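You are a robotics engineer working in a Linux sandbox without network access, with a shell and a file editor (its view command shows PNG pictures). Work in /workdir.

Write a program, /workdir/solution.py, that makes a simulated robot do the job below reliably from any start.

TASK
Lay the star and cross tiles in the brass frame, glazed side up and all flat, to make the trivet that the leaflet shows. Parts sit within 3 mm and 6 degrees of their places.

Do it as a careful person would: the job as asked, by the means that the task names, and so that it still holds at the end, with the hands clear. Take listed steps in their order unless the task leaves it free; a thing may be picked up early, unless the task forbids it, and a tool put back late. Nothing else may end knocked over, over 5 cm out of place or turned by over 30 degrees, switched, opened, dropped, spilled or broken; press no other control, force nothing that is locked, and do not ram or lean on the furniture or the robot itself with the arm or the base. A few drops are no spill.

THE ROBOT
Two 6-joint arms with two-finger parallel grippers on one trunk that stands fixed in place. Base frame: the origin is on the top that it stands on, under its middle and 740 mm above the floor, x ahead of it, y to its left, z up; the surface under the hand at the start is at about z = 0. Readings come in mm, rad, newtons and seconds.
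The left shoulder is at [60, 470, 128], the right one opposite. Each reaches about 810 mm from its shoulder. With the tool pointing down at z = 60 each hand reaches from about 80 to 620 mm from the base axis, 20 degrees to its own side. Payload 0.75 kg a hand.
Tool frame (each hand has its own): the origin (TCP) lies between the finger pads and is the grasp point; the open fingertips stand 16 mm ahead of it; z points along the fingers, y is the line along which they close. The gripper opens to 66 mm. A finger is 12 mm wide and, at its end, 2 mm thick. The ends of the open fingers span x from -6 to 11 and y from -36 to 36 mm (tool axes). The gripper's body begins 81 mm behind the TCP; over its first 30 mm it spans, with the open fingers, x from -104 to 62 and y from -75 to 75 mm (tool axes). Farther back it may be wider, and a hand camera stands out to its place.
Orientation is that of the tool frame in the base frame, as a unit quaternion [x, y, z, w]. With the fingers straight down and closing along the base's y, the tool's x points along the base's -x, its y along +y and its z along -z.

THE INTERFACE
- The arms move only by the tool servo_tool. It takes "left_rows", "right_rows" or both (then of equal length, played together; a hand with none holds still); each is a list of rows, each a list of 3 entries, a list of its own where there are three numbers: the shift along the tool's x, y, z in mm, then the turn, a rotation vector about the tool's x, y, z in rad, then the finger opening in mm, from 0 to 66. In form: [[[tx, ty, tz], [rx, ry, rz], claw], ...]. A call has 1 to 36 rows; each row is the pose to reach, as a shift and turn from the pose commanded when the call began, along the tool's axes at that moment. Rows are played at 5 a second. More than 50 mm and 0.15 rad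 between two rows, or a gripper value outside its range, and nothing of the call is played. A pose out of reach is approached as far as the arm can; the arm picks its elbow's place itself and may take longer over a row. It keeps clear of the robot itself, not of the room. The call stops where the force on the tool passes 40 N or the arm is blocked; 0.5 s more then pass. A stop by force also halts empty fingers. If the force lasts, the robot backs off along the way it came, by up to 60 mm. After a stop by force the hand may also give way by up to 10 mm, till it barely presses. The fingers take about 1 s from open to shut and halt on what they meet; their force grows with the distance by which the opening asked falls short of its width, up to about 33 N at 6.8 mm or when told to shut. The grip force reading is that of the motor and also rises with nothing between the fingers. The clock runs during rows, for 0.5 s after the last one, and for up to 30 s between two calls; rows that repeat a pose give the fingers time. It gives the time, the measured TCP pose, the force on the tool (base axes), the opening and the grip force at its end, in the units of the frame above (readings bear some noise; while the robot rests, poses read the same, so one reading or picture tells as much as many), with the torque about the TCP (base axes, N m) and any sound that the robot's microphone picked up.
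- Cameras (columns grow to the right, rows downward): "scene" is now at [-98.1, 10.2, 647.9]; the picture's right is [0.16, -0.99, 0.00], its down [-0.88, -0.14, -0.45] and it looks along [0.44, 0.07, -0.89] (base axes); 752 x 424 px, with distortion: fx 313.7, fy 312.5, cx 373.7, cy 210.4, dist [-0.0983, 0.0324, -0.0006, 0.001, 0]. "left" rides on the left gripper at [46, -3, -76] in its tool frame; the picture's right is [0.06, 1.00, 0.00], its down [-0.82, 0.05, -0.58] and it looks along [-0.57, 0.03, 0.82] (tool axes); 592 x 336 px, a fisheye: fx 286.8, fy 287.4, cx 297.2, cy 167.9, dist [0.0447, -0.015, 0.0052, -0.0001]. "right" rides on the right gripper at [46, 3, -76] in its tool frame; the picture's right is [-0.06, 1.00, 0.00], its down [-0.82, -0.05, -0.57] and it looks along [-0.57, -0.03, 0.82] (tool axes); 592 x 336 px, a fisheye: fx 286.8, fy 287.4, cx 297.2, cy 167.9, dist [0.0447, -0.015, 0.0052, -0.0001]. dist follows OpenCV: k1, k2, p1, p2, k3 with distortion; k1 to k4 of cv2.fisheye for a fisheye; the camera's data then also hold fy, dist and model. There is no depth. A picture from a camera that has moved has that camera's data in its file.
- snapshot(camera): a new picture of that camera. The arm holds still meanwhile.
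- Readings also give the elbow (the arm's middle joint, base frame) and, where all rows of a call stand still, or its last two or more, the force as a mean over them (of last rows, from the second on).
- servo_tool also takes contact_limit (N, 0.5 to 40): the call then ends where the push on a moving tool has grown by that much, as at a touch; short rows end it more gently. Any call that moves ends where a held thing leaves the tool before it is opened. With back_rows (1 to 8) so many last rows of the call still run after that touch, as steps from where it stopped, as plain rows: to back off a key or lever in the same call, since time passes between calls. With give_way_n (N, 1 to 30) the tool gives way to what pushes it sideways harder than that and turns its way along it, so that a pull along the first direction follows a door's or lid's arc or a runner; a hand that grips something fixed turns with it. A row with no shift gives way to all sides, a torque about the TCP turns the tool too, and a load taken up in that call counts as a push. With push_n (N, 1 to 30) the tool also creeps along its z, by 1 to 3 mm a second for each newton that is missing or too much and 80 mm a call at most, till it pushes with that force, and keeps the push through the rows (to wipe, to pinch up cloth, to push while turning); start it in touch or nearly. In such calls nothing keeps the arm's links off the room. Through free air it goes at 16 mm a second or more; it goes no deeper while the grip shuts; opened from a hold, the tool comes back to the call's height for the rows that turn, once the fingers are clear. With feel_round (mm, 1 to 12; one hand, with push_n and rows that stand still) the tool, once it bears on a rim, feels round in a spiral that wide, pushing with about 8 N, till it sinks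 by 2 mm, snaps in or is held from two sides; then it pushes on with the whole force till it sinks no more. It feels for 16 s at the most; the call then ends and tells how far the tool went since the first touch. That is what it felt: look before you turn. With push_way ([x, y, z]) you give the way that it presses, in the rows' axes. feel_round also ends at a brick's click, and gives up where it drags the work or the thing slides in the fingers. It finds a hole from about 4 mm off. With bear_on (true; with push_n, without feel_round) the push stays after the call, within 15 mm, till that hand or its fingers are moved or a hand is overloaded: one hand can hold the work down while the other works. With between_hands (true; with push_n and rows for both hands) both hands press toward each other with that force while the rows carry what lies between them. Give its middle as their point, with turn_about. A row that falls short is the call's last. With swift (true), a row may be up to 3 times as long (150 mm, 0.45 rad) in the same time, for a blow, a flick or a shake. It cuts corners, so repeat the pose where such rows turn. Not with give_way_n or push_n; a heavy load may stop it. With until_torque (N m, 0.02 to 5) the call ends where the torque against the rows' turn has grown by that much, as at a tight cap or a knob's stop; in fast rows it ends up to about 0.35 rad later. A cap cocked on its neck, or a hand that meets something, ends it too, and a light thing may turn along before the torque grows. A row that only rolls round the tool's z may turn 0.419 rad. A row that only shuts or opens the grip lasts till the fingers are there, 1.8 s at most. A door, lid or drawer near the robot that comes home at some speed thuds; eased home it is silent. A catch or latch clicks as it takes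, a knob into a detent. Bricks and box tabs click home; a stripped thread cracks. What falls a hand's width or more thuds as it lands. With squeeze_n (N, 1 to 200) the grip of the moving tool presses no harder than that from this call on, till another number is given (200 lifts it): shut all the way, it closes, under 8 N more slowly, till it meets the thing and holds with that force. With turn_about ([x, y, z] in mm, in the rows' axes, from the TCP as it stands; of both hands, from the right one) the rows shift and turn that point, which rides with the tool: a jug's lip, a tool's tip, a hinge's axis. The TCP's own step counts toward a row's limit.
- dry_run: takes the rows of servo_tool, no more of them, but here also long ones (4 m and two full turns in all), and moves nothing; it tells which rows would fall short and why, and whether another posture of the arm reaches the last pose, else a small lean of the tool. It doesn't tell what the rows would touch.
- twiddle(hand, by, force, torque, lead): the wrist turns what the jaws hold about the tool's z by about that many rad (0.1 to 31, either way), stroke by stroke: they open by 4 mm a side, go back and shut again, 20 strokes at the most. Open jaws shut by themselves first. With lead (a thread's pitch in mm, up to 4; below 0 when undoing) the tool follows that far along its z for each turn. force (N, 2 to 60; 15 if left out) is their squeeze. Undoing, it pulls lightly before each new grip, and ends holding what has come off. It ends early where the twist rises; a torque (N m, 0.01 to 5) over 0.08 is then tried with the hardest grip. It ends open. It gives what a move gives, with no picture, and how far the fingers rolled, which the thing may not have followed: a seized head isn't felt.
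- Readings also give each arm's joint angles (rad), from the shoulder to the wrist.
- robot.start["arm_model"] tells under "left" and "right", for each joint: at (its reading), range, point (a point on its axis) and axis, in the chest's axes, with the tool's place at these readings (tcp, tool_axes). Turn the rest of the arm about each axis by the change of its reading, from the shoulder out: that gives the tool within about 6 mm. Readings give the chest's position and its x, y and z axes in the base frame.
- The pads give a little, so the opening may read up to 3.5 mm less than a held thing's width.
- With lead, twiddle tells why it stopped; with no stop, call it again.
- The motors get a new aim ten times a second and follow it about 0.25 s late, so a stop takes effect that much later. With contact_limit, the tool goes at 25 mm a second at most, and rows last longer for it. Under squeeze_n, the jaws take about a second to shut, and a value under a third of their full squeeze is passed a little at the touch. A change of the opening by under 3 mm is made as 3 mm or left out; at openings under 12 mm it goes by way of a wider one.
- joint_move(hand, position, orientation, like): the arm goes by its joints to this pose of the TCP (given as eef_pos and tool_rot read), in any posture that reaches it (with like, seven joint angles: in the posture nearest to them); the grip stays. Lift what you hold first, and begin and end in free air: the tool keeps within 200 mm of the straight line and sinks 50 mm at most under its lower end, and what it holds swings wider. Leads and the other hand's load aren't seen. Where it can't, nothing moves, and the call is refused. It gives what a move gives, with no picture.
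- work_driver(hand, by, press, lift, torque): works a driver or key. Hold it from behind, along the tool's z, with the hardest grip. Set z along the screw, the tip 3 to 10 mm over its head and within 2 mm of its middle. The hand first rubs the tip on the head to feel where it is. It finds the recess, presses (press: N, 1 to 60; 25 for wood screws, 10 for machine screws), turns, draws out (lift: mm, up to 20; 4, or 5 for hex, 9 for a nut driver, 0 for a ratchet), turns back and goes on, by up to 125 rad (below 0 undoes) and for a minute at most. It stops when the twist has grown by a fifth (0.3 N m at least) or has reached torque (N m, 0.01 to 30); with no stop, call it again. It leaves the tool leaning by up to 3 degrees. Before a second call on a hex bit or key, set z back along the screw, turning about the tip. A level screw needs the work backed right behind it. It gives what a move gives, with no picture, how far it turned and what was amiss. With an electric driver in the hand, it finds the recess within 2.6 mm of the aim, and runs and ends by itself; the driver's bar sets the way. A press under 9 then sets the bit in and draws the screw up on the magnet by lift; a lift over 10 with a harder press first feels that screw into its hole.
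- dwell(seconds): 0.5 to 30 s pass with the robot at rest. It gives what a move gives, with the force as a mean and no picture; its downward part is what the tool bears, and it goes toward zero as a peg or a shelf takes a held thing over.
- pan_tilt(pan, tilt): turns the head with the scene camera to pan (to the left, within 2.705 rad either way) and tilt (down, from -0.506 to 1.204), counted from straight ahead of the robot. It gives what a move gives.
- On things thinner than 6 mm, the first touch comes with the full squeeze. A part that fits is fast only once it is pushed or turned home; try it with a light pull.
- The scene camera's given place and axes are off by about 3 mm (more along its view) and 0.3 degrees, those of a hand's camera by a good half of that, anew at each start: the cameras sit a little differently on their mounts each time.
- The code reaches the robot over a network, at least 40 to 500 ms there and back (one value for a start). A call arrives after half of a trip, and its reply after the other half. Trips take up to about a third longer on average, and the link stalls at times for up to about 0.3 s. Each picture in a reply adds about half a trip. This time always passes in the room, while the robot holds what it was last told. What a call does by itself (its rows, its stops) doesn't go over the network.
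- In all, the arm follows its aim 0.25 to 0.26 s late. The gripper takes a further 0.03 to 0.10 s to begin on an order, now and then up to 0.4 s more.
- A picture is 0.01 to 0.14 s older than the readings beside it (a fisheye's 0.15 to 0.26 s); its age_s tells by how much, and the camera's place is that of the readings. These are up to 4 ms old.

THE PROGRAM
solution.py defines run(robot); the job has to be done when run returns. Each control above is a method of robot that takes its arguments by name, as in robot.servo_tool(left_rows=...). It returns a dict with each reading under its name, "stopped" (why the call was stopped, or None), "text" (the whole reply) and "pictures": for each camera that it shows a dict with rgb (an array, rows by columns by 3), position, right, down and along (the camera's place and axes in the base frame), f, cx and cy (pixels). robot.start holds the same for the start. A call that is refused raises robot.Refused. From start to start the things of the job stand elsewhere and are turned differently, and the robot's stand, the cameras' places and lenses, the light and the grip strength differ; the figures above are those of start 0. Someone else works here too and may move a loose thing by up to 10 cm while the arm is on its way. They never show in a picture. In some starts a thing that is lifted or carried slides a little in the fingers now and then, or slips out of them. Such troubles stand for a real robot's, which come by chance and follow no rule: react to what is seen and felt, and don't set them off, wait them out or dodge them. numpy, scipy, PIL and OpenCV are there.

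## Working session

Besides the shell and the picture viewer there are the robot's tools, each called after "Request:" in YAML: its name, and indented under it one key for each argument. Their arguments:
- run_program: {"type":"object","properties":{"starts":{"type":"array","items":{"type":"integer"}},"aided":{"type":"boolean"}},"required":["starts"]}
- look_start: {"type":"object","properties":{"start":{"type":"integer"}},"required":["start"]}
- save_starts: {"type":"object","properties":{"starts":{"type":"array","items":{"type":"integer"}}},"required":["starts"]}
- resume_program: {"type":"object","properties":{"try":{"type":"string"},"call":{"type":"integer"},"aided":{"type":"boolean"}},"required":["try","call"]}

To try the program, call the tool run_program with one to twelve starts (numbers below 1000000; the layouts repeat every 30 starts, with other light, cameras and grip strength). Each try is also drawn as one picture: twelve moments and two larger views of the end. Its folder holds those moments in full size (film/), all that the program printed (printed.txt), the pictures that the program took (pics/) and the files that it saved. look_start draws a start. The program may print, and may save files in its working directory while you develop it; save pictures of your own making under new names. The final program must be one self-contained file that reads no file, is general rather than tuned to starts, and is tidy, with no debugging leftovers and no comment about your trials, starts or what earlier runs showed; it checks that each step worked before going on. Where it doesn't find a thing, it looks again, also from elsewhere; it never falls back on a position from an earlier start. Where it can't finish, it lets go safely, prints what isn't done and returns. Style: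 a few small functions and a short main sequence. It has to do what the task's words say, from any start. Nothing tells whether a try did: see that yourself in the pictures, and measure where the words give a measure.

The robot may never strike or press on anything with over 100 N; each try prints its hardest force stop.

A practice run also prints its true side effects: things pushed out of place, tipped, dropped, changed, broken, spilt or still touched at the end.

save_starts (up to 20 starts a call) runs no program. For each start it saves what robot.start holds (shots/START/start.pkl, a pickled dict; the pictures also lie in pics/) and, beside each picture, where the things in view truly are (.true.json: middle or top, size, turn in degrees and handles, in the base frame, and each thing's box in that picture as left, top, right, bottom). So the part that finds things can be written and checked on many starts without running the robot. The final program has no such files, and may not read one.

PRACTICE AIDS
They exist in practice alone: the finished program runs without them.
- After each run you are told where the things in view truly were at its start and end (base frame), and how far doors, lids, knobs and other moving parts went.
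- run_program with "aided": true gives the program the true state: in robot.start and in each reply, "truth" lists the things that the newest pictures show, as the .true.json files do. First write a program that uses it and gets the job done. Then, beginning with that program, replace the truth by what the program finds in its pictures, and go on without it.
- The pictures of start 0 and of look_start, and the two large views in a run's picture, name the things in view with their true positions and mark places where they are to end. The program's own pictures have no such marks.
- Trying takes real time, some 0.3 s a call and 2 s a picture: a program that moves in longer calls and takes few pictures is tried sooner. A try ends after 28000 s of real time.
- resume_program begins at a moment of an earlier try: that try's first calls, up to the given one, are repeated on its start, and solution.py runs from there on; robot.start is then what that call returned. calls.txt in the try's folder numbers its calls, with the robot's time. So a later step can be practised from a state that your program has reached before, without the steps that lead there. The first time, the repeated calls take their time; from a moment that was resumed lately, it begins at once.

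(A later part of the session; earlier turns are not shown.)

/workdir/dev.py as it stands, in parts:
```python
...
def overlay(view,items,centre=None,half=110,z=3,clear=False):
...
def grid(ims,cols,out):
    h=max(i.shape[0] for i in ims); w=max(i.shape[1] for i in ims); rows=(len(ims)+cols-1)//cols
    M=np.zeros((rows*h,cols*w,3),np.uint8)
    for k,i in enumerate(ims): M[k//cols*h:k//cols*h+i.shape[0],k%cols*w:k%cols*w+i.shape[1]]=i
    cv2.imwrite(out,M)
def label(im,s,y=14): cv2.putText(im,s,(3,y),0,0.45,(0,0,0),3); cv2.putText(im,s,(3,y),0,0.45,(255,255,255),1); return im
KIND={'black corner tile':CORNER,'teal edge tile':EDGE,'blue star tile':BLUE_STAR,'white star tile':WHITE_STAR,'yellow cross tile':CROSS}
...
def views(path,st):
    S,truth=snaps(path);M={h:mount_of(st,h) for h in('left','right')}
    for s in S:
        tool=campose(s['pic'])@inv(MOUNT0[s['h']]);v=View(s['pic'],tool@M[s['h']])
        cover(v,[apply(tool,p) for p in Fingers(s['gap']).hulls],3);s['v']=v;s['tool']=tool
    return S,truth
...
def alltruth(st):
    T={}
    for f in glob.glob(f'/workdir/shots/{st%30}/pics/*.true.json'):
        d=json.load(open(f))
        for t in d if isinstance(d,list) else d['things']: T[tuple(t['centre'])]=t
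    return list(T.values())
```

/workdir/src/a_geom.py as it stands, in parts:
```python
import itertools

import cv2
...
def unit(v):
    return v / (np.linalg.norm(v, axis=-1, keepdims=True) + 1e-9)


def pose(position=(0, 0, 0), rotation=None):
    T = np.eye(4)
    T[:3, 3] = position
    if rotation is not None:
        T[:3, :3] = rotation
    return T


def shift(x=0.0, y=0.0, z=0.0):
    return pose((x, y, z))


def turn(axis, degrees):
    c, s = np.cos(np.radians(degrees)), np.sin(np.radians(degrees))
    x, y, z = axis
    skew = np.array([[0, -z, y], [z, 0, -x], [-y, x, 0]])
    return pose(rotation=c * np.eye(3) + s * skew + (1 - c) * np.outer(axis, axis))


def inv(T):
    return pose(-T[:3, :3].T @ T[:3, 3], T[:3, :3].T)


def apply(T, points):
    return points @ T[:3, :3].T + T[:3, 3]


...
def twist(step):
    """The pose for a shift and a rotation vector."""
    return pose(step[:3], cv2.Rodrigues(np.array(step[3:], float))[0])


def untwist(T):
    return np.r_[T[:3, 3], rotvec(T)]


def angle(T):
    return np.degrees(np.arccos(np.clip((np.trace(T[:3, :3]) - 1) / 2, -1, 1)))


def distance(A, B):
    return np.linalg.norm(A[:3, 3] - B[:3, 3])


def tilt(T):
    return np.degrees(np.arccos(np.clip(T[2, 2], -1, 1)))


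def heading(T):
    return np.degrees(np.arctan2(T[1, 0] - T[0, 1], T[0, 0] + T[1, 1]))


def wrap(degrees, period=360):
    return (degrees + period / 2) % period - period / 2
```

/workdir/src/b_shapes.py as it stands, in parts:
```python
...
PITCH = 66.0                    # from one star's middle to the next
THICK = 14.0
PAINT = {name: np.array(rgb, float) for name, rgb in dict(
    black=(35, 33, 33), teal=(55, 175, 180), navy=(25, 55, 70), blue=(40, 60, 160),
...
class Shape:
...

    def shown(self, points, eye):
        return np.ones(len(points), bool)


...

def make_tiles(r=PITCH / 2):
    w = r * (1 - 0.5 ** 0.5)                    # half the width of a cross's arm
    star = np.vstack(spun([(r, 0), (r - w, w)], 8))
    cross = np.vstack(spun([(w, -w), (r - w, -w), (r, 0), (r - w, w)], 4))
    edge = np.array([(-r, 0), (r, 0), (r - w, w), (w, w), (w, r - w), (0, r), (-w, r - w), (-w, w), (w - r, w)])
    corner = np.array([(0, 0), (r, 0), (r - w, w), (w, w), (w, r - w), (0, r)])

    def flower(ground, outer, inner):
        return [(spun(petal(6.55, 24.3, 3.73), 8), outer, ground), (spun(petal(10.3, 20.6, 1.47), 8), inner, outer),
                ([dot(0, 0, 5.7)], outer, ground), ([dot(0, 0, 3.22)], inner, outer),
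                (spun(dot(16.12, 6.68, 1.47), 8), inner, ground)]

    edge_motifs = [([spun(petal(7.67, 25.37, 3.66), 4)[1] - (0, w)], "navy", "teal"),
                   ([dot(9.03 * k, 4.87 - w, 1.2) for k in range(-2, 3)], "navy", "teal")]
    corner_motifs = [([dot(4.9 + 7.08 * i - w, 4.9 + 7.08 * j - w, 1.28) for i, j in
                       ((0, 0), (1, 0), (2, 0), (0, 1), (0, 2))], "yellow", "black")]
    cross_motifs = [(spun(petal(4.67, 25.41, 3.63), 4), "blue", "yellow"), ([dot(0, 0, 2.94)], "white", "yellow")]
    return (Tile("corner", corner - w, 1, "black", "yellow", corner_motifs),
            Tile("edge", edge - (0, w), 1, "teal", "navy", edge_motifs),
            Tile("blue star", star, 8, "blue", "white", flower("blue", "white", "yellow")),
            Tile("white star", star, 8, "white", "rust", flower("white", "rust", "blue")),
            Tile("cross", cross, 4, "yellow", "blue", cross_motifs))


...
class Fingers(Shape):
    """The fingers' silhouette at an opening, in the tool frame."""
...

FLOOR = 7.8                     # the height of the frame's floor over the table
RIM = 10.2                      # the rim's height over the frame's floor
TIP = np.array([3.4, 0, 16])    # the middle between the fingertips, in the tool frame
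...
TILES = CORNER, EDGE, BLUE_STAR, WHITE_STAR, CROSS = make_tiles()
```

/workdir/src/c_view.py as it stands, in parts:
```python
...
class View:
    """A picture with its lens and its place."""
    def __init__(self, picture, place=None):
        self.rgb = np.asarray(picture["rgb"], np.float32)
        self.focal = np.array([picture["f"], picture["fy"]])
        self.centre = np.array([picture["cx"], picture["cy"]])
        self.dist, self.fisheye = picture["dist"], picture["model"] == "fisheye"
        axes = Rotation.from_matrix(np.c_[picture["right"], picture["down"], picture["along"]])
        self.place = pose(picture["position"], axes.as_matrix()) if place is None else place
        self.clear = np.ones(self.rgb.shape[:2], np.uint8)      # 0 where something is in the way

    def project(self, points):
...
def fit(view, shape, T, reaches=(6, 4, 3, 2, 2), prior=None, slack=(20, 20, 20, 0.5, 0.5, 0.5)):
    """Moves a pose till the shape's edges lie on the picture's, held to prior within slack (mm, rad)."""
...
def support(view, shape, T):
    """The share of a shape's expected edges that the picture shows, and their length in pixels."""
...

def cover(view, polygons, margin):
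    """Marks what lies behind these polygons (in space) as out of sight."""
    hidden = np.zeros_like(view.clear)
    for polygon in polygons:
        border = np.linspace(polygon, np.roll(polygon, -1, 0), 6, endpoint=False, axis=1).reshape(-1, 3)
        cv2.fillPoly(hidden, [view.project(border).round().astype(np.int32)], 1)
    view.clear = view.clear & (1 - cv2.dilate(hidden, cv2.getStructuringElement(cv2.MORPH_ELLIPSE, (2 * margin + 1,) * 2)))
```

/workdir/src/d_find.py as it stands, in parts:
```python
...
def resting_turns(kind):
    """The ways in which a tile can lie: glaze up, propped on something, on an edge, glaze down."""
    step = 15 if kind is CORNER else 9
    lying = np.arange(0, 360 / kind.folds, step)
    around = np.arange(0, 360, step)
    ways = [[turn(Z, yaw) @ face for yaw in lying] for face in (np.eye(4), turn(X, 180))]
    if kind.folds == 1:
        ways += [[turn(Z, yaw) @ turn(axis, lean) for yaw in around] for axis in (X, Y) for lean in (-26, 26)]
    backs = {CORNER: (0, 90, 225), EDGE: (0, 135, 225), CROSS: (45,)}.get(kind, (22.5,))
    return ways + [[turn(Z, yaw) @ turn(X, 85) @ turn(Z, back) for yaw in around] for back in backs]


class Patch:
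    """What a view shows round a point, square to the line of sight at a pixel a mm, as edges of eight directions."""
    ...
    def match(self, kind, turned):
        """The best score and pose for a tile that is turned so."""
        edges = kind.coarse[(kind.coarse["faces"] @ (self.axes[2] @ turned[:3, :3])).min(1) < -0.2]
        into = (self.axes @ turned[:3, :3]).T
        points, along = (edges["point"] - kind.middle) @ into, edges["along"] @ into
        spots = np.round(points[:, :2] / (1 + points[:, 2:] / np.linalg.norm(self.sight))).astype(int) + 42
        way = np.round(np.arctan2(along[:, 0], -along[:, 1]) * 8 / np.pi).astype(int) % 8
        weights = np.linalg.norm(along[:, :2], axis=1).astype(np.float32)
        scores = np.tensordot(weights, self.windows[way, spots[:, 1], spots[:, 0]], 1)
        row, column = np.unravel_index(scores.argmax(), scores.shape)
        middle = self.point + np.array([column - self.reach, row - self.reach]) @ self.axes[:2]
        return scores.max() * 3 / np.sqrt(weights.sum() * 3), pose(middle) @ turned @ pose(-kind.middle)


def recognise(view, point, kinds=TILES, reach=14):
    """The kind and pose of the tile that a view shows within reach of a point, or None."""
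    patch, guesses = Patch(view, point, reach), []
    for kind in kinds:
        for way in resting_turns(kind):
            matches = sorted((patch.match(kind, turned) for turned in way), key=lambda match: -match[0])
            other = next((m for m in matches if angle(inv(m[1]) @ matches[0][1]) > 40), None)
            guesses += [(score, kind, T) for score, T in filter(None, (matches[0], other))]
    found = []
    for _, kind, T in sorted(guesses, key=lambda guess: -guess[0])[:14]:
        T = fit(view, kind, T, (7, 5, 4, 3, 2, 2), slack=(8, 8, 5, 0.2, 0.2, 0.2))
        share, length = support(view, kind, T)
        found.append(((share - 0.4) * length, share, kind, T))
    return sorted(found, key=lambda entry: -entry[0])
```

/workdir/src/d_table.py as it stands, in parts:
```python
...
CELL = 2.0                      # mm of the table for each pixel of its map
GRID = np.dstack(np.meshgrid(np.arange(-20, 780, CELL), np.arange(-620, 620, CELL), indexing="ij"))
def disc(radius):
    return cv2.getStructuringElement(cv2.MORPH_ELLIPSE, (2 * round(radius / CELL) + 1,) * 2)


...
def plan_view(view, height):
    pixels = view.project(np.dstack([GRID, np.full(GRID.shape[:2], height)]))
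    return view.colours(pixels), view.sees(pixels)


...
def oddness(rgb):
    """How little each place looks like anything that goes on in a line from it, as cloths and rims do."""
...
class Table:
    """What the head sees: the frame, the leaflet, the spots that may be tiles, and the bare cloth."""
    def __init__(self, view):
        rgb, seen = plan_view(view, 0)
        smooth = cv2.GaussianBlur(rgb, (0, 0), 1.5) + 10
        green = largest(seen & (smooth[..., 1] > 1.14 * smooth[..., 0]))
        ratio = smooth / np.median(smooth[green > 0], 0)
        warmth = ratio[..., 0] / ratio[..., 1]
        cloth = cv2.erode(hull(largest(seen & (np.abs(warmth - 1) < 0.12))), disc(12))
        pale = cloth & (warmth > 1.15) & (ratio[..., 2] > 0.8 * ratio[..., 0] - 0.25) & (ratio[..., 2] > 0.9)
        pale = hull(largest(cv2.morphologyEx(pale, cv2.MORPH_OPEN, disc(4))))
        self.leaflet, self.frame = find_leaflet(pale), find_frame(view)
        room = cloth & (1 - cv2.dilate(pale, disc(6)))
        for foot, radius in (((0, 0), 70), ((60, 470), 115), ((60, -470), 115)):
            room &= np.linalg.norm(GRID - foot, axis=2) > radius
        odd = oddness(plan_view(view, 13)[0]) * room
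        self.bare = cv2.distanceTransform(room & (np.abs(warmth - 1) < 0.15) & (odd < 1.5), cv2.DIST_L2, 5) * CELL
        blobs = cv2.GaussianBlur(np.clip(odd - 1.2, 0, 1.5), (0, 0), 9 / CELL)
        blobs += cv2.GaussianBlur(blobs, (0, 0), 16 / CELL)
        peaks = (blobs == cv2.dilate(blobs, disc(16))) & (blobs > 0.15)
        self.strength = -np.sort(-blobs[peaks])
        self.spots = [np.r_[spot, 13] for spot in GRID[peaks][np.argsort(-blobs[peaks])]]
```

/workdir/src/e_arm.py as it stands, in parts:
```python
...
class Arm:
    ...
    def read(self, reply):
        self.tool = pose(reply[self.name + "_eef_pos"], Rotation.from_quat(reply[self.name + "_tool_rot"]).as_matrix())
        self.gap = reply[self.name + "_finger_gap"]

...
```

View /workdir/v/a.png

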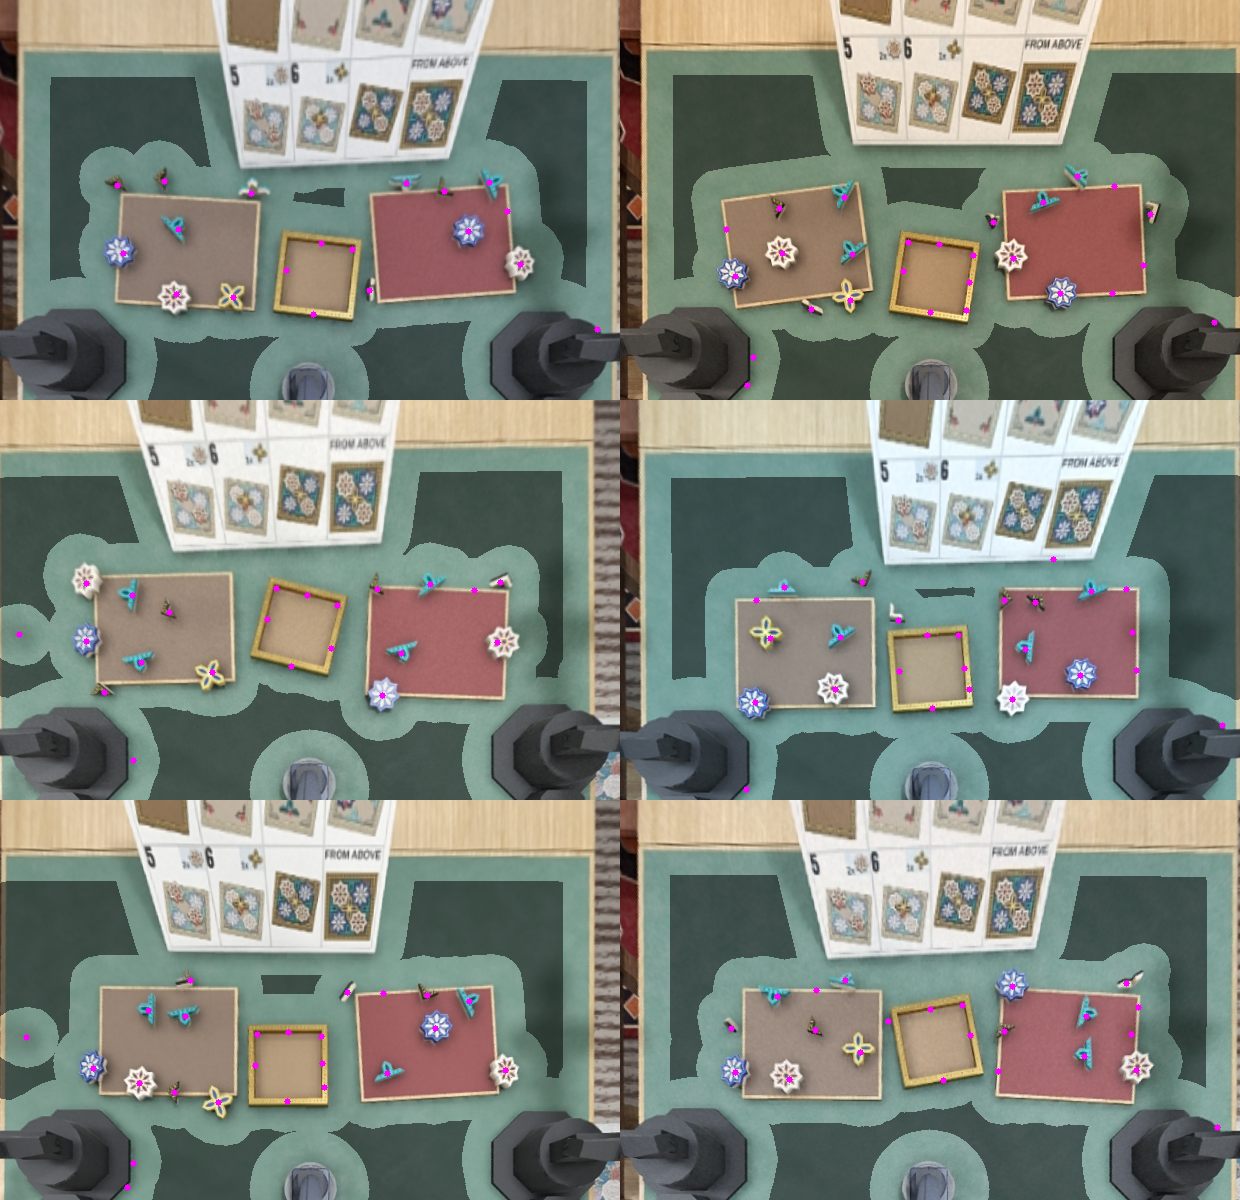

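```bash
cd /workdir && cat > /tmp/t8.py <<'EOF'
exec(open('/workdir/dev.py').read())
def scene(st):
    D=pickle.load(open(f'runs/007_start{st}/log.pkl','rb'))
    return View([e for e in D['log'] if e['hand']=='scene'][0]['r']['pictures']['scene']),D['truth']
v,truth=scene(7);tb=Table(v)
print([(t['name'][:7],t['centre'][:2]) for t in truth if 'tile' in t['name']]); print(np.array(tb.spots)[:14,:2].tolist())
# leaflet corners in start 15 / 3
from scipy.optimize import least_squares
for st,px in ((15,[(1058-752,996-848),(1241-752,996-848),(1050-752,856-848),(1257-752,855-848)]),(3,[(1018-752,170),(1173-752,164),(997-752,50),(1174-752,44)])):
    v,truth=scene(st); t=[t for t in truth+alltruth(st) if 'leaflet' in t['name']][0]; print(t['centre'],t['size'],t['yaw'])
    for p,z in zip(px,(2,2,265,265)):
        r=least_squares(lambda q:v.project(np.r_[q,z])-p,[500,0]); print(r.x-t['centre'][:2])
EOF
python3 /tmp/t8.py
```

```text
[('black c', [424.0, 221.0]), ('teal ed', [422.0, 359.0]), ('blue st', [243.0, 342.0]), ('black c', [221.0, -173.0]), ('teal ed', [406.0, -279.0]), ('white s', [328.0, 309.0]), ('black c', [429.0, 282.0]), ('teal ed', [296.0, 124.0]), ('blue st', [182.0, -248.0]), ('black c', [263.0, -130.0]), ('teal ed', [341.0, -414.0]), ('white s', [263.0, -393.0]), ('yellow ', [194.0, 133.0])]
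[[272.0, -392.0], [188.0, -244.0], [246.0, 350.0], [338.0, 318.0], [300.0, 136.0], [204.0, 136.0], [418.0, -270.0], [268.0, -118.0], [230.0, -170.0], [424.0, 342.0], [424.0, 290.0], [424.0, 226.0], [320.0, -2.0], [176.0, -10.0]]
[587.0, -54.0, 133.0] [420.0, 193.0, 265.0] -90.0
[-84.48 211.92]
[ -84.4  -219.79]
[ 56.49 204.68]
[  63.92 -214.09]
[562.0, 92.0, 133.0] [420.0, 193.0, 265.0] -87.0
[-99.66 208.15]
[ -78.94 -223.53]
[ 55.27 216.99]
[  73.33 -207.01]
```

```bash
cd /workdir
python3 - <<'EOF'
s=open('src/d_table.py').read()
a=s.index("        odd = oddness(")
s=s[:a]+'''        odd = oddness(plan_view(view, 13)[0]) * room
        self.bare = cv2.distanceTransform(room & (np.abs(warmth - 1) < 0.15) & (odd < 1.5), cv2.DIST_L2, 5) * CELL
        self.odd = np.clip(odd - 1.2, 0, 1.5)

    @staticmethod
    def cells(points):
        return np.clip(np.round((points[..., :2] - GRID[0, 0]) / CELL), 0, np.array(GRID.shape[:2]) - 1).astype(int)

    def room_at(self, points):
        """How far the bare cloth reaches round these points."""
        return self.bare[tuple(self.cells(points).T)]

    def explain(self, outline, margin):
        """Takes what lies in an outline off the map of odd places, and tells how odd it was."""
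        inside = cv2.fillPoly(np.zeros(self.odd.shape, np.uint8), [self.cells(outline)[:, ::-1].astype(np.int32)], 1)
        oddest = self.odd[cv2.dilate(inside, disc(6)) > 0].mean()
        self.odd[cv2.dilate(inside, disc(margin)) > 0] = 0
        return oddest

    def next_spot(self):
        blobs = cv2.GaussianBlur(self.odd, (0, 0), 9 / CELL) + cv2.GaussianBlur(self.odd, (0, 0), 18 / CELL)
        return np.r_[GRID.reshape(-1, 2)[blobs.argmax()], 13] if blobs.max() > 0.3 else None
'''
open('src/d_table.py','w').write(s)

s=open('src/d_find.py').read()
a=s.index("def recognise(")
s=s[:a]+'''def guesses(view, point, kinds, reach):
    """Rough poses for each way of lying, the likeliest first."""
    patch, found = Patch(view, point, reach), []
    for kind in kinds:
        for way in resting_turns(kind):
            matches = sorted((patch.match(kind, turned) for turned in way), key=lambda match: -match[0])
            other = next((match for match in matches if angle(inv(match[1]) @ matches[0][1]) > 40), None)
            found += [(score, Piece(kind, T)) for score, T in filter(None, (matches[0], other))]
    return [piece for _, piece in sorted(found, key=lambda guess: -guess[0])]


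def recognise(views, point, kinds=TILES, reach=24, tries=10, known=()):
    """The tile near a point that fits the views best, and the share of its edges that they show."""
    best = (0, None, 0)
    for view in views:
        for piece in guesses(view, point, kinds, reach)[:tries]:
            T = fit(view, piece.kind, piece.pose, (7, 5, 4, 3, 2, 2), slack=(8, 8, 5, 0.2, 0.2, 0.2))
            if any(other.kind is piece.kind and distance(other.pose, T) < 11 for other in known):
                continue
            fits = [fit(other, piece.kind, T, (5, 3, 2), slack=(1, 1, 1, 0.02, 0.02, 0.02)) for other in views]
            shares, lengths = np.array([support(other, piece.kind, at) for other, at in zip(views, fits)]).T
            if (shares - 0.4) @ lengths > best[0]:
                best = (shares - 0.4) @ lengths, Piece(piece.kind, fits[-1]), shares @ lengths / lengths.sum()
    return best[1:]
'''
s=s.replace("turn(X, 85)","turn(X, 82)").replace("scores.max() * 3 / np.sqrt(weights.sum() * 3)","scores.max() / np.sqrt(weights.sum())")
open('src/d_find.py','w').write(s)

s=open('src/b_shapes.py').read()
s=s.replace('''    def shown(self, points, eye):
        """Which points of the surface''','''    def clearance(self, points):
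        """How far points lie outside the prism."""
        side = np.roll(self.outline, -1, 0) - self.outline
        away = points[:, None, :2] - self.outline
        along = np.clip((away * side).sum(2) / (side * side).sum(1), 0, 1)
        beside = np.linalg.norm(away - along[..., None] * side, axis=2).min(1)
        passes = (away[..., 1] < 0) != (away[..., 1] < side[:, 1])
        inside = (passes & (away[..., 0] < away[..., 1] * side[:, 0] / (side[:, 1] + 1e-9))).sum(1) % 2
        return np.maximum(np.where(inside, -beside, beside), np.abs(points[:, 2]) - THICK / 2)

    def shown(self, points, eye):
        """Which points of the surface''')
s=s.replace('''def make_tiles(r=PITCH / 2):
    w = r * (1 - 0.5 ** 0.5)                    # half the width of a cross's arm
''','''class Piece:
    """A tile at a pose."""

    def __init__(self, kind, T):
        self.kind, self.pose = kind, T

    def middle(self):
        return apply(self.pose, self.kind.middle)

    def slices(self):
        return [apply(self.pose, np.c_[self.kind.outline, np.full(len(self.kind.outline), z)]) for z in (0, -7, 7)]

    def clearance(self, points):
        return self.kind.clearance(apply(inv(self.pose), points))


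def make_tiles(r=PITCH / 2, w=LEG):
''')
s=s.replace("THICK = 14.0\n","""LEG = PITCH / 2 * (1 - 0.5 ** 0.5)      # the width of a corner tile's leg, half that of a cross's arm
THICK = 14.0
""")
s=s.replace('''RIM = 10.2  ''','''RIM = 10.2  ''')
s=s.replace('''FLOOR = 7.8 ''','''def finger_points(gap):
    """Points round the ends of both fingers, those of the very tips first."""
    return np.array([(x, side * (gap / 2 + y), 16 - up) for up in (0, 5, 11, 19, 29) for side in (-1, 1)
                     for x in np.linspace(-1.5 - 0.365 * up, 8.3 + 0.195 * up, 3) for y in (0.1 * up, 1.9 + 0.445 * up)])


FLOOR = 7.8 ''')
open('src/b_shapes.py','w').write(s)

s=open('src/c_view.py').read()
s=s.replace('''        self.clear = np.ones(self.rgb.shape[:2], np.uint8)      # 0 where something is in the way
''','''        glare = cv2.erode((self.rgb.min(2) > 243).astype(np.uint8), np.ones((5, 5)))
        self.clear = 1 - glare                  # 0 where nothing can be seen of the work
''')
a=s.index("def cover(")
s=s[:a]+'''def covered(view, polygons, margin=3):
    """The view without what lies behind these polygons in space."""
    hidden = np.zeros_like(view.clear)
    for polygon in polygons:
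        border = np.linspace(polygon, np.roll(polygon, -1, 0), 6, endpoint=False, axis=1).reshape(-1, 3)
        cv2.fillPoly(hidden, [view.project(border).round().astype(np.int32)], 1)
    view = copy.copy(view)
    view.clear = view.clear & (1 - cv2.dilate(hidden, cv2.getStructuringElement(cv2.MORPH_ELLIPSE, (2 * margin + 1,) * 2)))
    return view
'''
open('src/c_view.py','w').write(s)
s=open('src/a_geom.py').read().replace("import itertools\n","import copy\nimport itertools\n")
open('src/a_geom.py','w').write(s)
d=open('dev.py').read().replace("cover(v,[apply(tool,p) for p in Fingers(s['gap']).hulls],3);","v=covered(v,[apply(tool,p) for p in Fingers(s['gap']).hulls],3);")
open('dev.py','w').write(d)
EOF
cat > /tmp/t6.py <<'EOF'
exec(open('/workdir/dev.py').read())
import multiprocessing as mp
def job(st):
    S,truth=views(f'runs/007_start{st}/log.pkl',st); out=[]; rng=np.random.default_rng(st); G={}
    for s in S:
        t=s['tile']
        if t and 'tile' in t['name']: G.setdefault(tuple(t['centre']),[]).append(s)
    for c,ss in G.items():
        t=ss[0]['tile'];t0=time.time(); c=np.array(c); p=np.r_[c[:2]+rng.normal(0,6,2),13]
        pc,sh=recognise([s['v'] for s in ss],p,tries=10 if len(ss)==1 else 30); dt=time.time()-t0
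        kind,T=(pc.kind,pc.pose) if pc else (CROSS,pose(c))
        ok=kind is KIND[t['name']] and abs(tilt(T)-t['tilt'])<8
        im=overlay(ss[-1]['v'],[(kind,T)],ss[-1]['v'].project(c),70,2)
        label(im,f"{st} {kind.name} {tilt(T):.0f}/{t['tilt']} s{sh:.2f} {dt:.1f}s")
        out.append((ok,sh,len(ss),0,dt,im,tilt(T)-t['tilt'],apply(T,kind.middle)-c))
    return out
with mp.Pool(2) as p: R=sum(p.map(job,[1,3,7,8,11,15,19,22,26,29]),[])
print(len(R),'bad',sum(not r[0] for r in R),'time',np.mean([r[4] for r in R]),'share pct',np.percentile([r[1] for r in R if r[0]],[0,5,25,50]), 'tilt err',np.std([r[6] for r in R if r[0]]))
R.sort(key=lambda r:(r[0],-r[2],r[1]))
grid([r[5] for r in R[:18]],6,'v/a.png')
EOF
export OMP_NUM_THREADS=1 OPENBLAS_NUM_THREADS=1; python3 /tmp/t6.py
```

```text
130 bad 2 time 0.6231612774041982 share pct [0.56 0.67 0.77 0.83] tilt err 2.228630117849505
```

View /workdir/v/a.png

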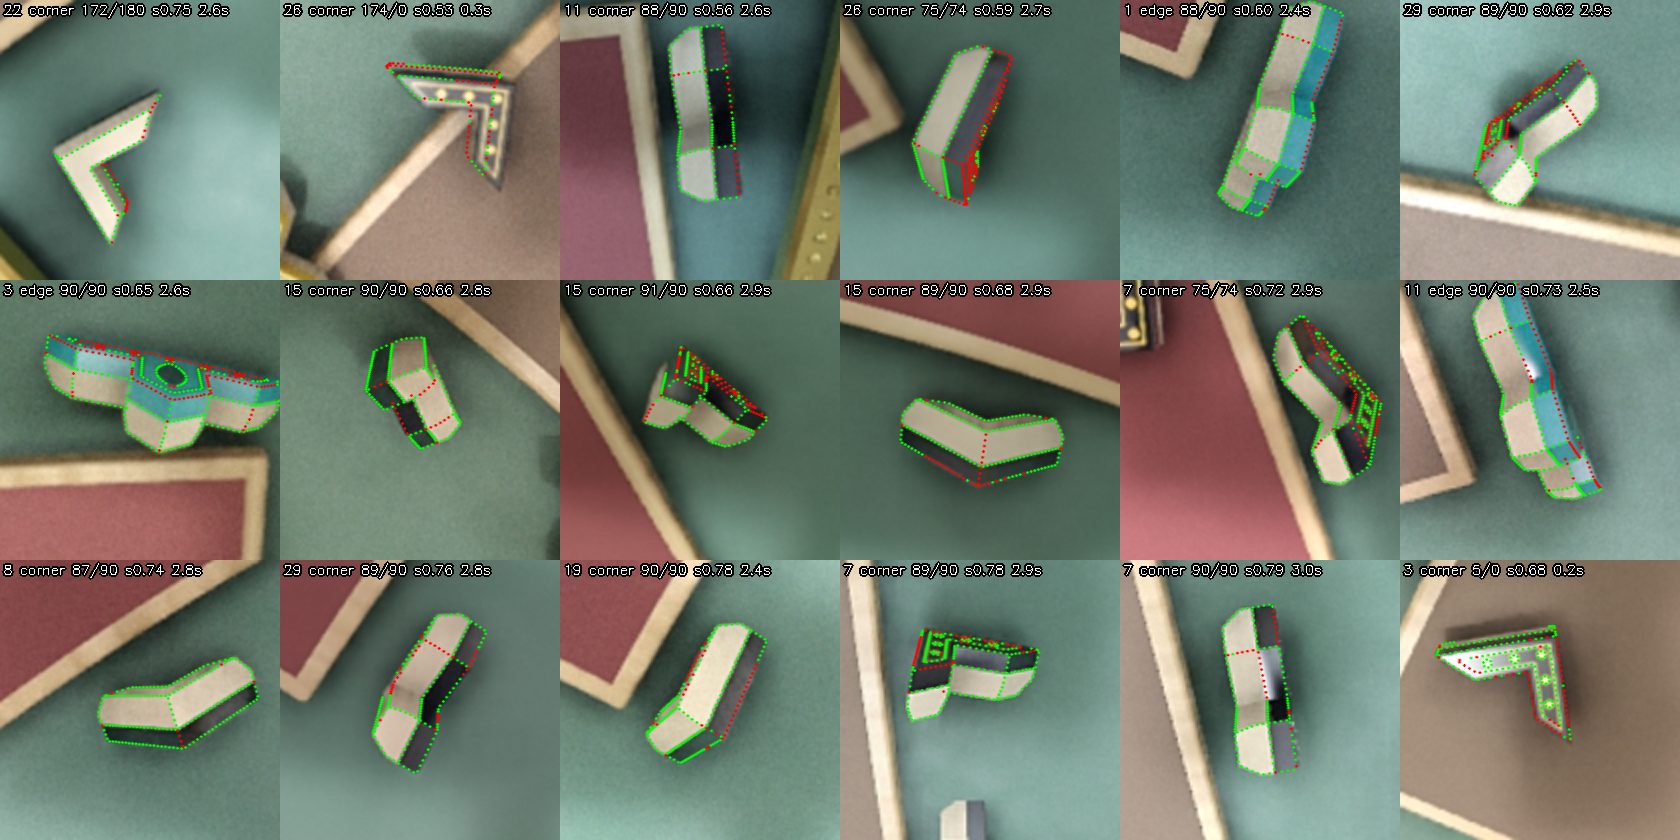

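```bash
cd /workdir && sed -i 's/reach=24, tries=10, known=()/reach=24, known=()/; s/guesses(view, point, kinds, reach)\[:tries\]/guesses(view, point, kinds, reach)[:30]/' src/d_find.py && cat > src/e_arm.py <<'EOF'


# ---------------------------------------------------------------- the arms

DOWN = pose(rotation=np.diag([-1.0, 1.0, -1.0]))
OPEN = 66.0
UPPER, FORE, HAND = np.array([60.0, 0, 300]), 300.0, 199.75
RANGES = np.array([(-2.95, 2.95), (-1.7, 1.18), (0.42, 3.03), (-2.95, 2.95), (0.2, 2.16), (-3.0, 3.0)]).T
SPARE = np.array([0.1, 0.06, 0.27, 0.1, 0.12, 0.12])       # of the ranges, kept for corrections


class Setback(Exception):
    """A step didn't work, so things may not be where they were."""


def tip(tool):
    return apply(tool, TIP)


class Arm:
    """One arm with the camera on its hand. Poses are those of its readings."""

    def __init__(self, robot, name):
        self.robot, self.name, self.opening = robot, name, OPEN
        self.shoulder = np.array([60, 470 if name == "left" else -470, 127.9])
        self.home = shift(300, self.shoulder[1], 290) @ DOWN
        self.read(robot.start)
        self.aim, self.way, self.sure = self.tool, np.ones(6), False
        self.frame = None                       # the frame's pose as this arm last saw it
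        view = View(robot.start["pictures"][name])
        view.place = inv(self.tool) @ view.place
        fingers = fit(view, Fingers(self.gap), np.eye(4), (16, 12, 8, 5, 3, 2, 2), (2, 2, 2, 0.002, 0.002, 0.002))
        self.mount = inv(fingers) @ view.place

    def read(self, reply):
        self.tool = pose(reply[self.name + "_eef_pos"], Rotation.from_quat(reply[self.name + "_tool_rot"]).as_matrix())
        self.gap = reply[self.name + "_finger_gap"]

    def look(self):
        view = View(self.robot.snapshot(camera=self.name)["pictures"][self.name], self.tool @ self.mount)
        return covered(view, [apply(self.tool, hull) for hull in Fingers(self.gap).hulls])

    def elbow(self, angles):
        return pose(self.shoulder) @ turn(Z, np.degrees(angles[0])) @ turn(Y, np.degrees(angles[1])) @ pose(UPPER)

    def forward(self, angles):
        elbow, roll, pitch, spin = np.degrees(angles[2:])
        return (self.elbow(angles) @ turn(Y, elbow) @ shift(z=FORE)
                @ turn(Z, roll) @ turn(Y, pitch) @ turn(Z, spin) @ shift(z=HAND))

    def angles(self, T):
        wrist = apply(T, -HAND * Z) - self.shoulder
        upper, span = np.linalg.norm(UPPER), np.linalg.norm(wrist)
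        crank = np.arctan2(UPPER[0], UPPER[2])
        raised = np.arccos(np.clip((upper ** 2 + span ** 2 - FORE ** 2) / (2 * upper * span), -1, 1))
        bent = np.arccos(np.clip((span ** 2 - upper ** 2 - FORE ** 2) / (2 * upper * FORE), -1, 1))
        waist, shoulder = np.arctan2(wrist[1], wrist[0]), np.arccos(wrist[2] / span) - raised - crank
        M = inv(turn(Z, np.degrees(waist)) @ turn(Y, np.degrees(shoulder + bent + crank))) @ T
        return np.array([waist, shoulder, bent + crank, np.arctan2(M[1, 2], M[0, 2]),
                         np.arccos(np.clip(M[2, 2], -1, 1)), np.arctan2(M[2, 1], -M[2, 0])])

    def reaches(self, T, spare=0):
        angles = self.angles(T)
        return bool(np.all((RANGES[0] + spare < angles) & (angles < RANGES[1] - spare)))

    def lead(self, T, way):
        """How far the joints' aims must be ahead to make up for weight and friction, as each falls or rises."""
        out = np.linalg.norm((apply(T, -HAND * Z) - self.shoulder)[:2])
        return np.where(way < 0, (-2, -0.07 * out, -17, -3, -4, -2), (1.5, -0.011 * out, -1, 3, 4, 2)) / 1000

    def line(self, start, end, count):
        """Poses on the straight way between two, with a soft start and stop."""
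        first, last = self.angles(start), self.angles(end)
        shares = (1 - np.cos(np.linspace(0, np.pi, count + 1))) / 2
        return [pose(start[:3, 3] + share * (end[:3, 3] - start[:3, 3]), self.forward(first + share * (last - first))[:3, :3])
                for share in shares]

    def play(self, aims):
        for first in range(0, len(aims), 36):
            steps = [untwist(inv(self.aim) @ aim) for aim in aims[first:first + 36]]
            rows = [[step[:3].tolist(), step[3:].tolist(), float(self.opening)] for step in steps]
            reply = self.robot.servo_tool(**{self.name + "_rows": rows})
            self.read(reply)
            self.aim = aims[first + len(rows) - 1]
            if reply["stopped"]:
                self.aim, self.sure = self.tool, False
                raise Setback(f"the {self.name} arm was stopped: {reply['stopped']}")

    def glide(self, T):
        """Goes straight to T. Over a short way, a joint that keeps its direction keeps the lead that it has."""
        if not self.reaches(T):
            raise Setback(f"the {self.name} arm can't reach its goal")
        start, far = self.angles(self.tool), distance(self.tool, T)
        change, present = self.angles(T) - start, self.angles(self.aim) - start
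        way = np.where(np.abs(change) > 0.0015, np.sign(change), self.way)
        extra = np.where((way == self.way) & (far < 30), present - self.lead(self.tool, way), 0)
        count = int(max(3 + 1.1 * np.sqrt(far), 13 * np.abs(change[3:]).max(), angle(inv(self.tool) @ T) / 4.6))
        aims = [self.forward(self.angles(at) + self.lead(at, way) + extra) for at in self.line(self.tool, T, count)]
        self.way = way
        self.play(evened([self.aim] + aims + aims[-1:]))

    def grip(self, opening):
        rows = 2 + int(abs(opening - self.gap) / 12)
        self.opening = opening
        self.play([self.aim] * rows)

    def regain_aim(self):
        """After a stop the robot's aim isn't known; a move by the joints, in free air, sets it."""
        if not self.sure:
            self.aim, self.sure = self.tool, True
            self.read(self.robot.joint_move(hand=self.name, position=self.aim[:3, 3].tolist(),
                                            orientation=Rotation.from_matrix(self.aim[:3, :3]).as_quat().tolist()))


def evened(poses):
    """The poses after the first, with more between those that are too far apart for one row."""
    rows = []
    for start, end in zip(poses, poses[1:]):
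        step = untwist(inv(start) @ end)
        count = 1 + int(max(np.linalg.norm(step[:3]) / 45, np.linalg.norm(step[3:]) / 0.14))
        rows += [start @ twist(step * (k + 1) / count) for k in range(count)]
    return rows
EOF
cat > src/f_plan.py <<'EOF'


# ---------------------------------------------------------------- grips and places

CRUISE = 75                     # the fingertips' height on the way
DEPTH = 5.5                     # how far they reach under the glazed face
HOLDS = {                       # where on a tile they close: x, y, the hand's heading, width, how awkward
    CORNER: [(8.3, -4.83, 0, 8.7, 0), (-4.83, 8.3, 90, 8.7, 0), (9.2, -4.83, 180, 8.7, 5), (-4.83, 9.2, 270, 8.7, 5)],
    EDGE: [(0, 8.3, 90, 18.3, 0), (0, 9.2, 270, 18.3, 3), (18, -4.83, 0, 8.7, 4), (-18, -4.83, 180, 8.7, 4)],
    BLUE_STAR: [(0, 0, 22.5 + 45 * k, 54, 0) for k in range(8)],
    WHITE_STAR: [(0, 0, 22.5 + 45 * k, 54, 0) for k in range(8)],
    CROSS: [(0, 0, 45 + 90 * k, 39, 0) for k in range(4)]}
BODY = np.array([(x, y, z, 0) for x in (-104, -50, 0, 62) for y in (-75, -25, 25, 75) for z in (-81, -111)]
                + [(0, 0, z, 50) for z in (-160, -200)])       # the gripper and wrist as balls: place, radius

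Grip = collections.namedtuple("Grip", "arm piece tool width opening cost")     # tool: in the tile's frame


def hand_at(point, yaw, lean=0):
    """The tool's pose with the fingertips at a point, leaning about the line along which they close."""
    return pose(point) @ turn(Z, yaw) @ turn(Y, lean) @ DOWN @ pose(-TIP)


def backed(tool, by):
    return tool @ shift(z=-by)


def cruising(tool):
    return shift(z=max(0, CRUISE - tip(tool)[2])) @ tool


def pattern(frame, leaflet):
    """The thirteen places in the frame, in the leaflet's order, with the blue stars on the diagonal that it shows."""
    upright = 90 * round((heading(leaflet) - heading(frame)) / 90)
    turns = [turn(Z, upright + 90 * k) for k in range(4)]
    wall = LEG - PITCH - 0.3
    places = ([(CORNER, T @ shift(wall, wall)) for T in turns] + [(EDGE, T @ shift(0, wall)) for T in turns]
              + [(kind, T @ shift(PITCH / 2, -PITCH / 2)) for kind, pair in
                 ((BLUE_STAR, turns[::2]), (WHITE_STAR, turns[1::2])) for T in pair] + [(CROSS, np.eye(4))])
    return [Piece(kind, T @ shift(z=THICK / 2)) for kind, T in places]


def alike(place):
    """The poses in which a tile fills this place."""
    return [place.pose @ turn(Z, 360 * k / place.kind.folds) for k in range(place.kind.folds)]


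def flat_grips(piece, leans, face=np.eye(4), depth=DEPTH):
    """Grips across a tile, from the glazed side or, with face turned over, from the other."""
    for (x, y, yaw, width, cost), lean in itertools.product(HOLDS[piece.kind], leans):
        tool = shift(x, y) @ turn(Z, yaw) @ face @ hand_at(Z * (THICK - depth) / 2, 0, lean) @ shift(z=depth / 2)
        yield tool, width, cost + (lean / (12 if piece.kind.folds == 1 else 6)) ** 2


def upright_grips(piece):
    """Grips by both faces for a tile that stands on an edge."""
    up = unit(piece.pose[2, :3] * (1, 1, 0))
    foot = (piece.kind.corners @ up).min()
    spots = [(-4.83, -4.83, 0), (10, -4.83, 0), (-4.83, 10, 0)] if piece.kind is CORNER else [(0, 9, 0), (0, -2, 0)]
    for spot, side, lean in itertools.product(np.array(spots), (-1, 1), (0, -15, 15)):
        height = spot @ up - foot
        if height > 15:
            level = pose(spot, np.c_[np.cross(side * Z, up), side * Z, up])
            yield level @ hand_at(-Z * min(5, height - 13), 0, lean), THICK, (lean / 12) ** 2 - height / 10


def grips_for(piece):
    lying = tilt(piece.pose)
    if lying < 50:
        return flat_grips(piece, (0, -8, 8, -16, 16, -24, 24))
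    if lying < 130:
        return upright_grips(piece)
    return flat_grips(piece, (-42, -33, 33, 42), turn(X, 180), 9)


class Scene:
    """Where things are, and where a hand can be among them."""

    def __init__(self):
        self.table = self.frame = None
        self.loose = []                         # tiles that wait, in the base frame
        self.laid = {}                          # for each filled place its tile, in the frame's own

    def pieces(self, frame):
        return self.loose + [Piece(piece.kind, frame @ piece.pose) for piece in self.laid.values()]

    def room(self, arm, tool):
        """How far the gripper's body and the forearm stay from the leaflet, the robot's feet and the work."""
        elbow, wrist = arm.elbow(arm.angles(tool))[:3, 3], apply(tool, -HAND * Z)
        points = np.vstack([apply(tool, BODY[:, :3]), np.linspace(elbow, wrist, 6), apply(tool, finger_points(OPEN)[::6])])
        radii = np.r_[BODY[:, 3], np.full(6, 40), np.zeros(10)]
        u, v, z = apply(inv(self.table.leaflet), points).T
        leaflet = np.max([0.49 * z - 0.87 * u - 5, np.abs(v) - 215, u - 190, z - 265], 0)
        pole = np.linalg.norm(points[:, :2], axis=1) - 45
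        body = points[:len(BODY)]
        foot = np.maximum(np.linalg.norm((body - arm.shoulder)[:, :2], axis=1) - 45, body[:, 2] - 170)
        work = body[:, 2] - np.where(self.table.room_at(body) > 20, 0, 22)
        return min((np.minimum(leaflet, pole) - radii).min(), (np.minimum(foot, work) - BODY[:, 3]).min())

    def strain(self, arm, *tools):
        """How awkward these poses are for an arm; infinite where one is out of reach or in something's way."""
        if not all(arm.reaches(tool, SPARE) for tool in tools):
            return np.inf
        room, angles = min(self.room(arm, tool) for tool in tools), arm.angles(tools[0])
        if room < 12:
            return np.inf
        return 4 * max(0, 1.4 - angles[2]) + 0.15 * abs(angles[5]) + max(0, 40 - room) / 10

    def finger_room(self, points, frame, but=None):
        """How far points stay from the table, the frame and the tiles."""
        inside = apply(inv(frame), points)
        out = np.abs(inside[:, :2]).max(1)
        rim = np.maximum(np.abs(out - 73.5) - 6, inside[:, 2] - RIM)
        near = [piece for piece in self.pieces(frame)
                if piece is not but and np.linalg.norm(piece.middle() - points[0]) < 110]
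        return min([rim.min()] + [piece.clearance(points).min() for piece in near])

    def grips(self, arms, piece):
        """Every way in which one of the arms can take a tile."""
        for (tool, width, cost), arm in itertools.product(list(grips_for(piece)), arms):
            at = piece.pose @ tool
            cost += self.strain(arm, at, cruising(backed(at, 25))) + ((180 - tilt(at)) / 20) ** 2
            for spare, penalty in ((14, 0), (8, 3)) if cost < np.inf else ():
                points = apply(at, finger_points(min(OPEN, width + spare)))
                room = min(self.finger_room(points, self.frame if arm.frame is None else arm.frame, piece),
                           piece.clearance(points).min() + 1)
                if room > 0.5:
                    yield Grip(arm, piece, tool, width, min(OPEN, width + spare), cost + penalty + 2 * max(0, 3 - room))
                    break

    def placing(self, grip, place):
        """The cost of the easiest way to bring a tile in this grip to a place, and its pose there."""
        frame = self.frame if grip.arm.frame is None else grip.arm.frame
        ways = [(self.strain(grip.arm, frame @ T @ grip.tool, cruising(frame @ T @ grip.tool)), T) for T in alike(place)]
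        return min(ways, key=lambda way: way[0])

    def viewpoint(self, arms, point, height, around=0, slant=0):
        """The arm and pose from which a point is easiest to look at, turned round it and slanting toward the camera."""
        ways = []
        for arm, swing, lean in itertools.product(arms, (0, -50, 50, -100, 100, 160), (0, 12, 24, 36, 48)):
            x, y, _ = point - arm.shoulder
            tool = (pose(point) @ turn(Z, np.degrees(np.arctan2(y, x))) @ turn(Y, -lean) @ turn(Z, wrap(around + swing))
                    @ hand_at((0, 0, 0), 0, -slant) @ shift(6, 0, -height))
            ways.append((self.strain(arm, tool) + lean / 6 + abs(swing) / 25, arm, tool))
        cost, arm, tool = min(ways, key=lambda way: way[0])
        return (arm, tool) if cost < np.inf else (None, None)
EOF
sed -i 's/^import copy$/import collections\nimport copy/' src/a_geom.py
```

```text
(no output)
```

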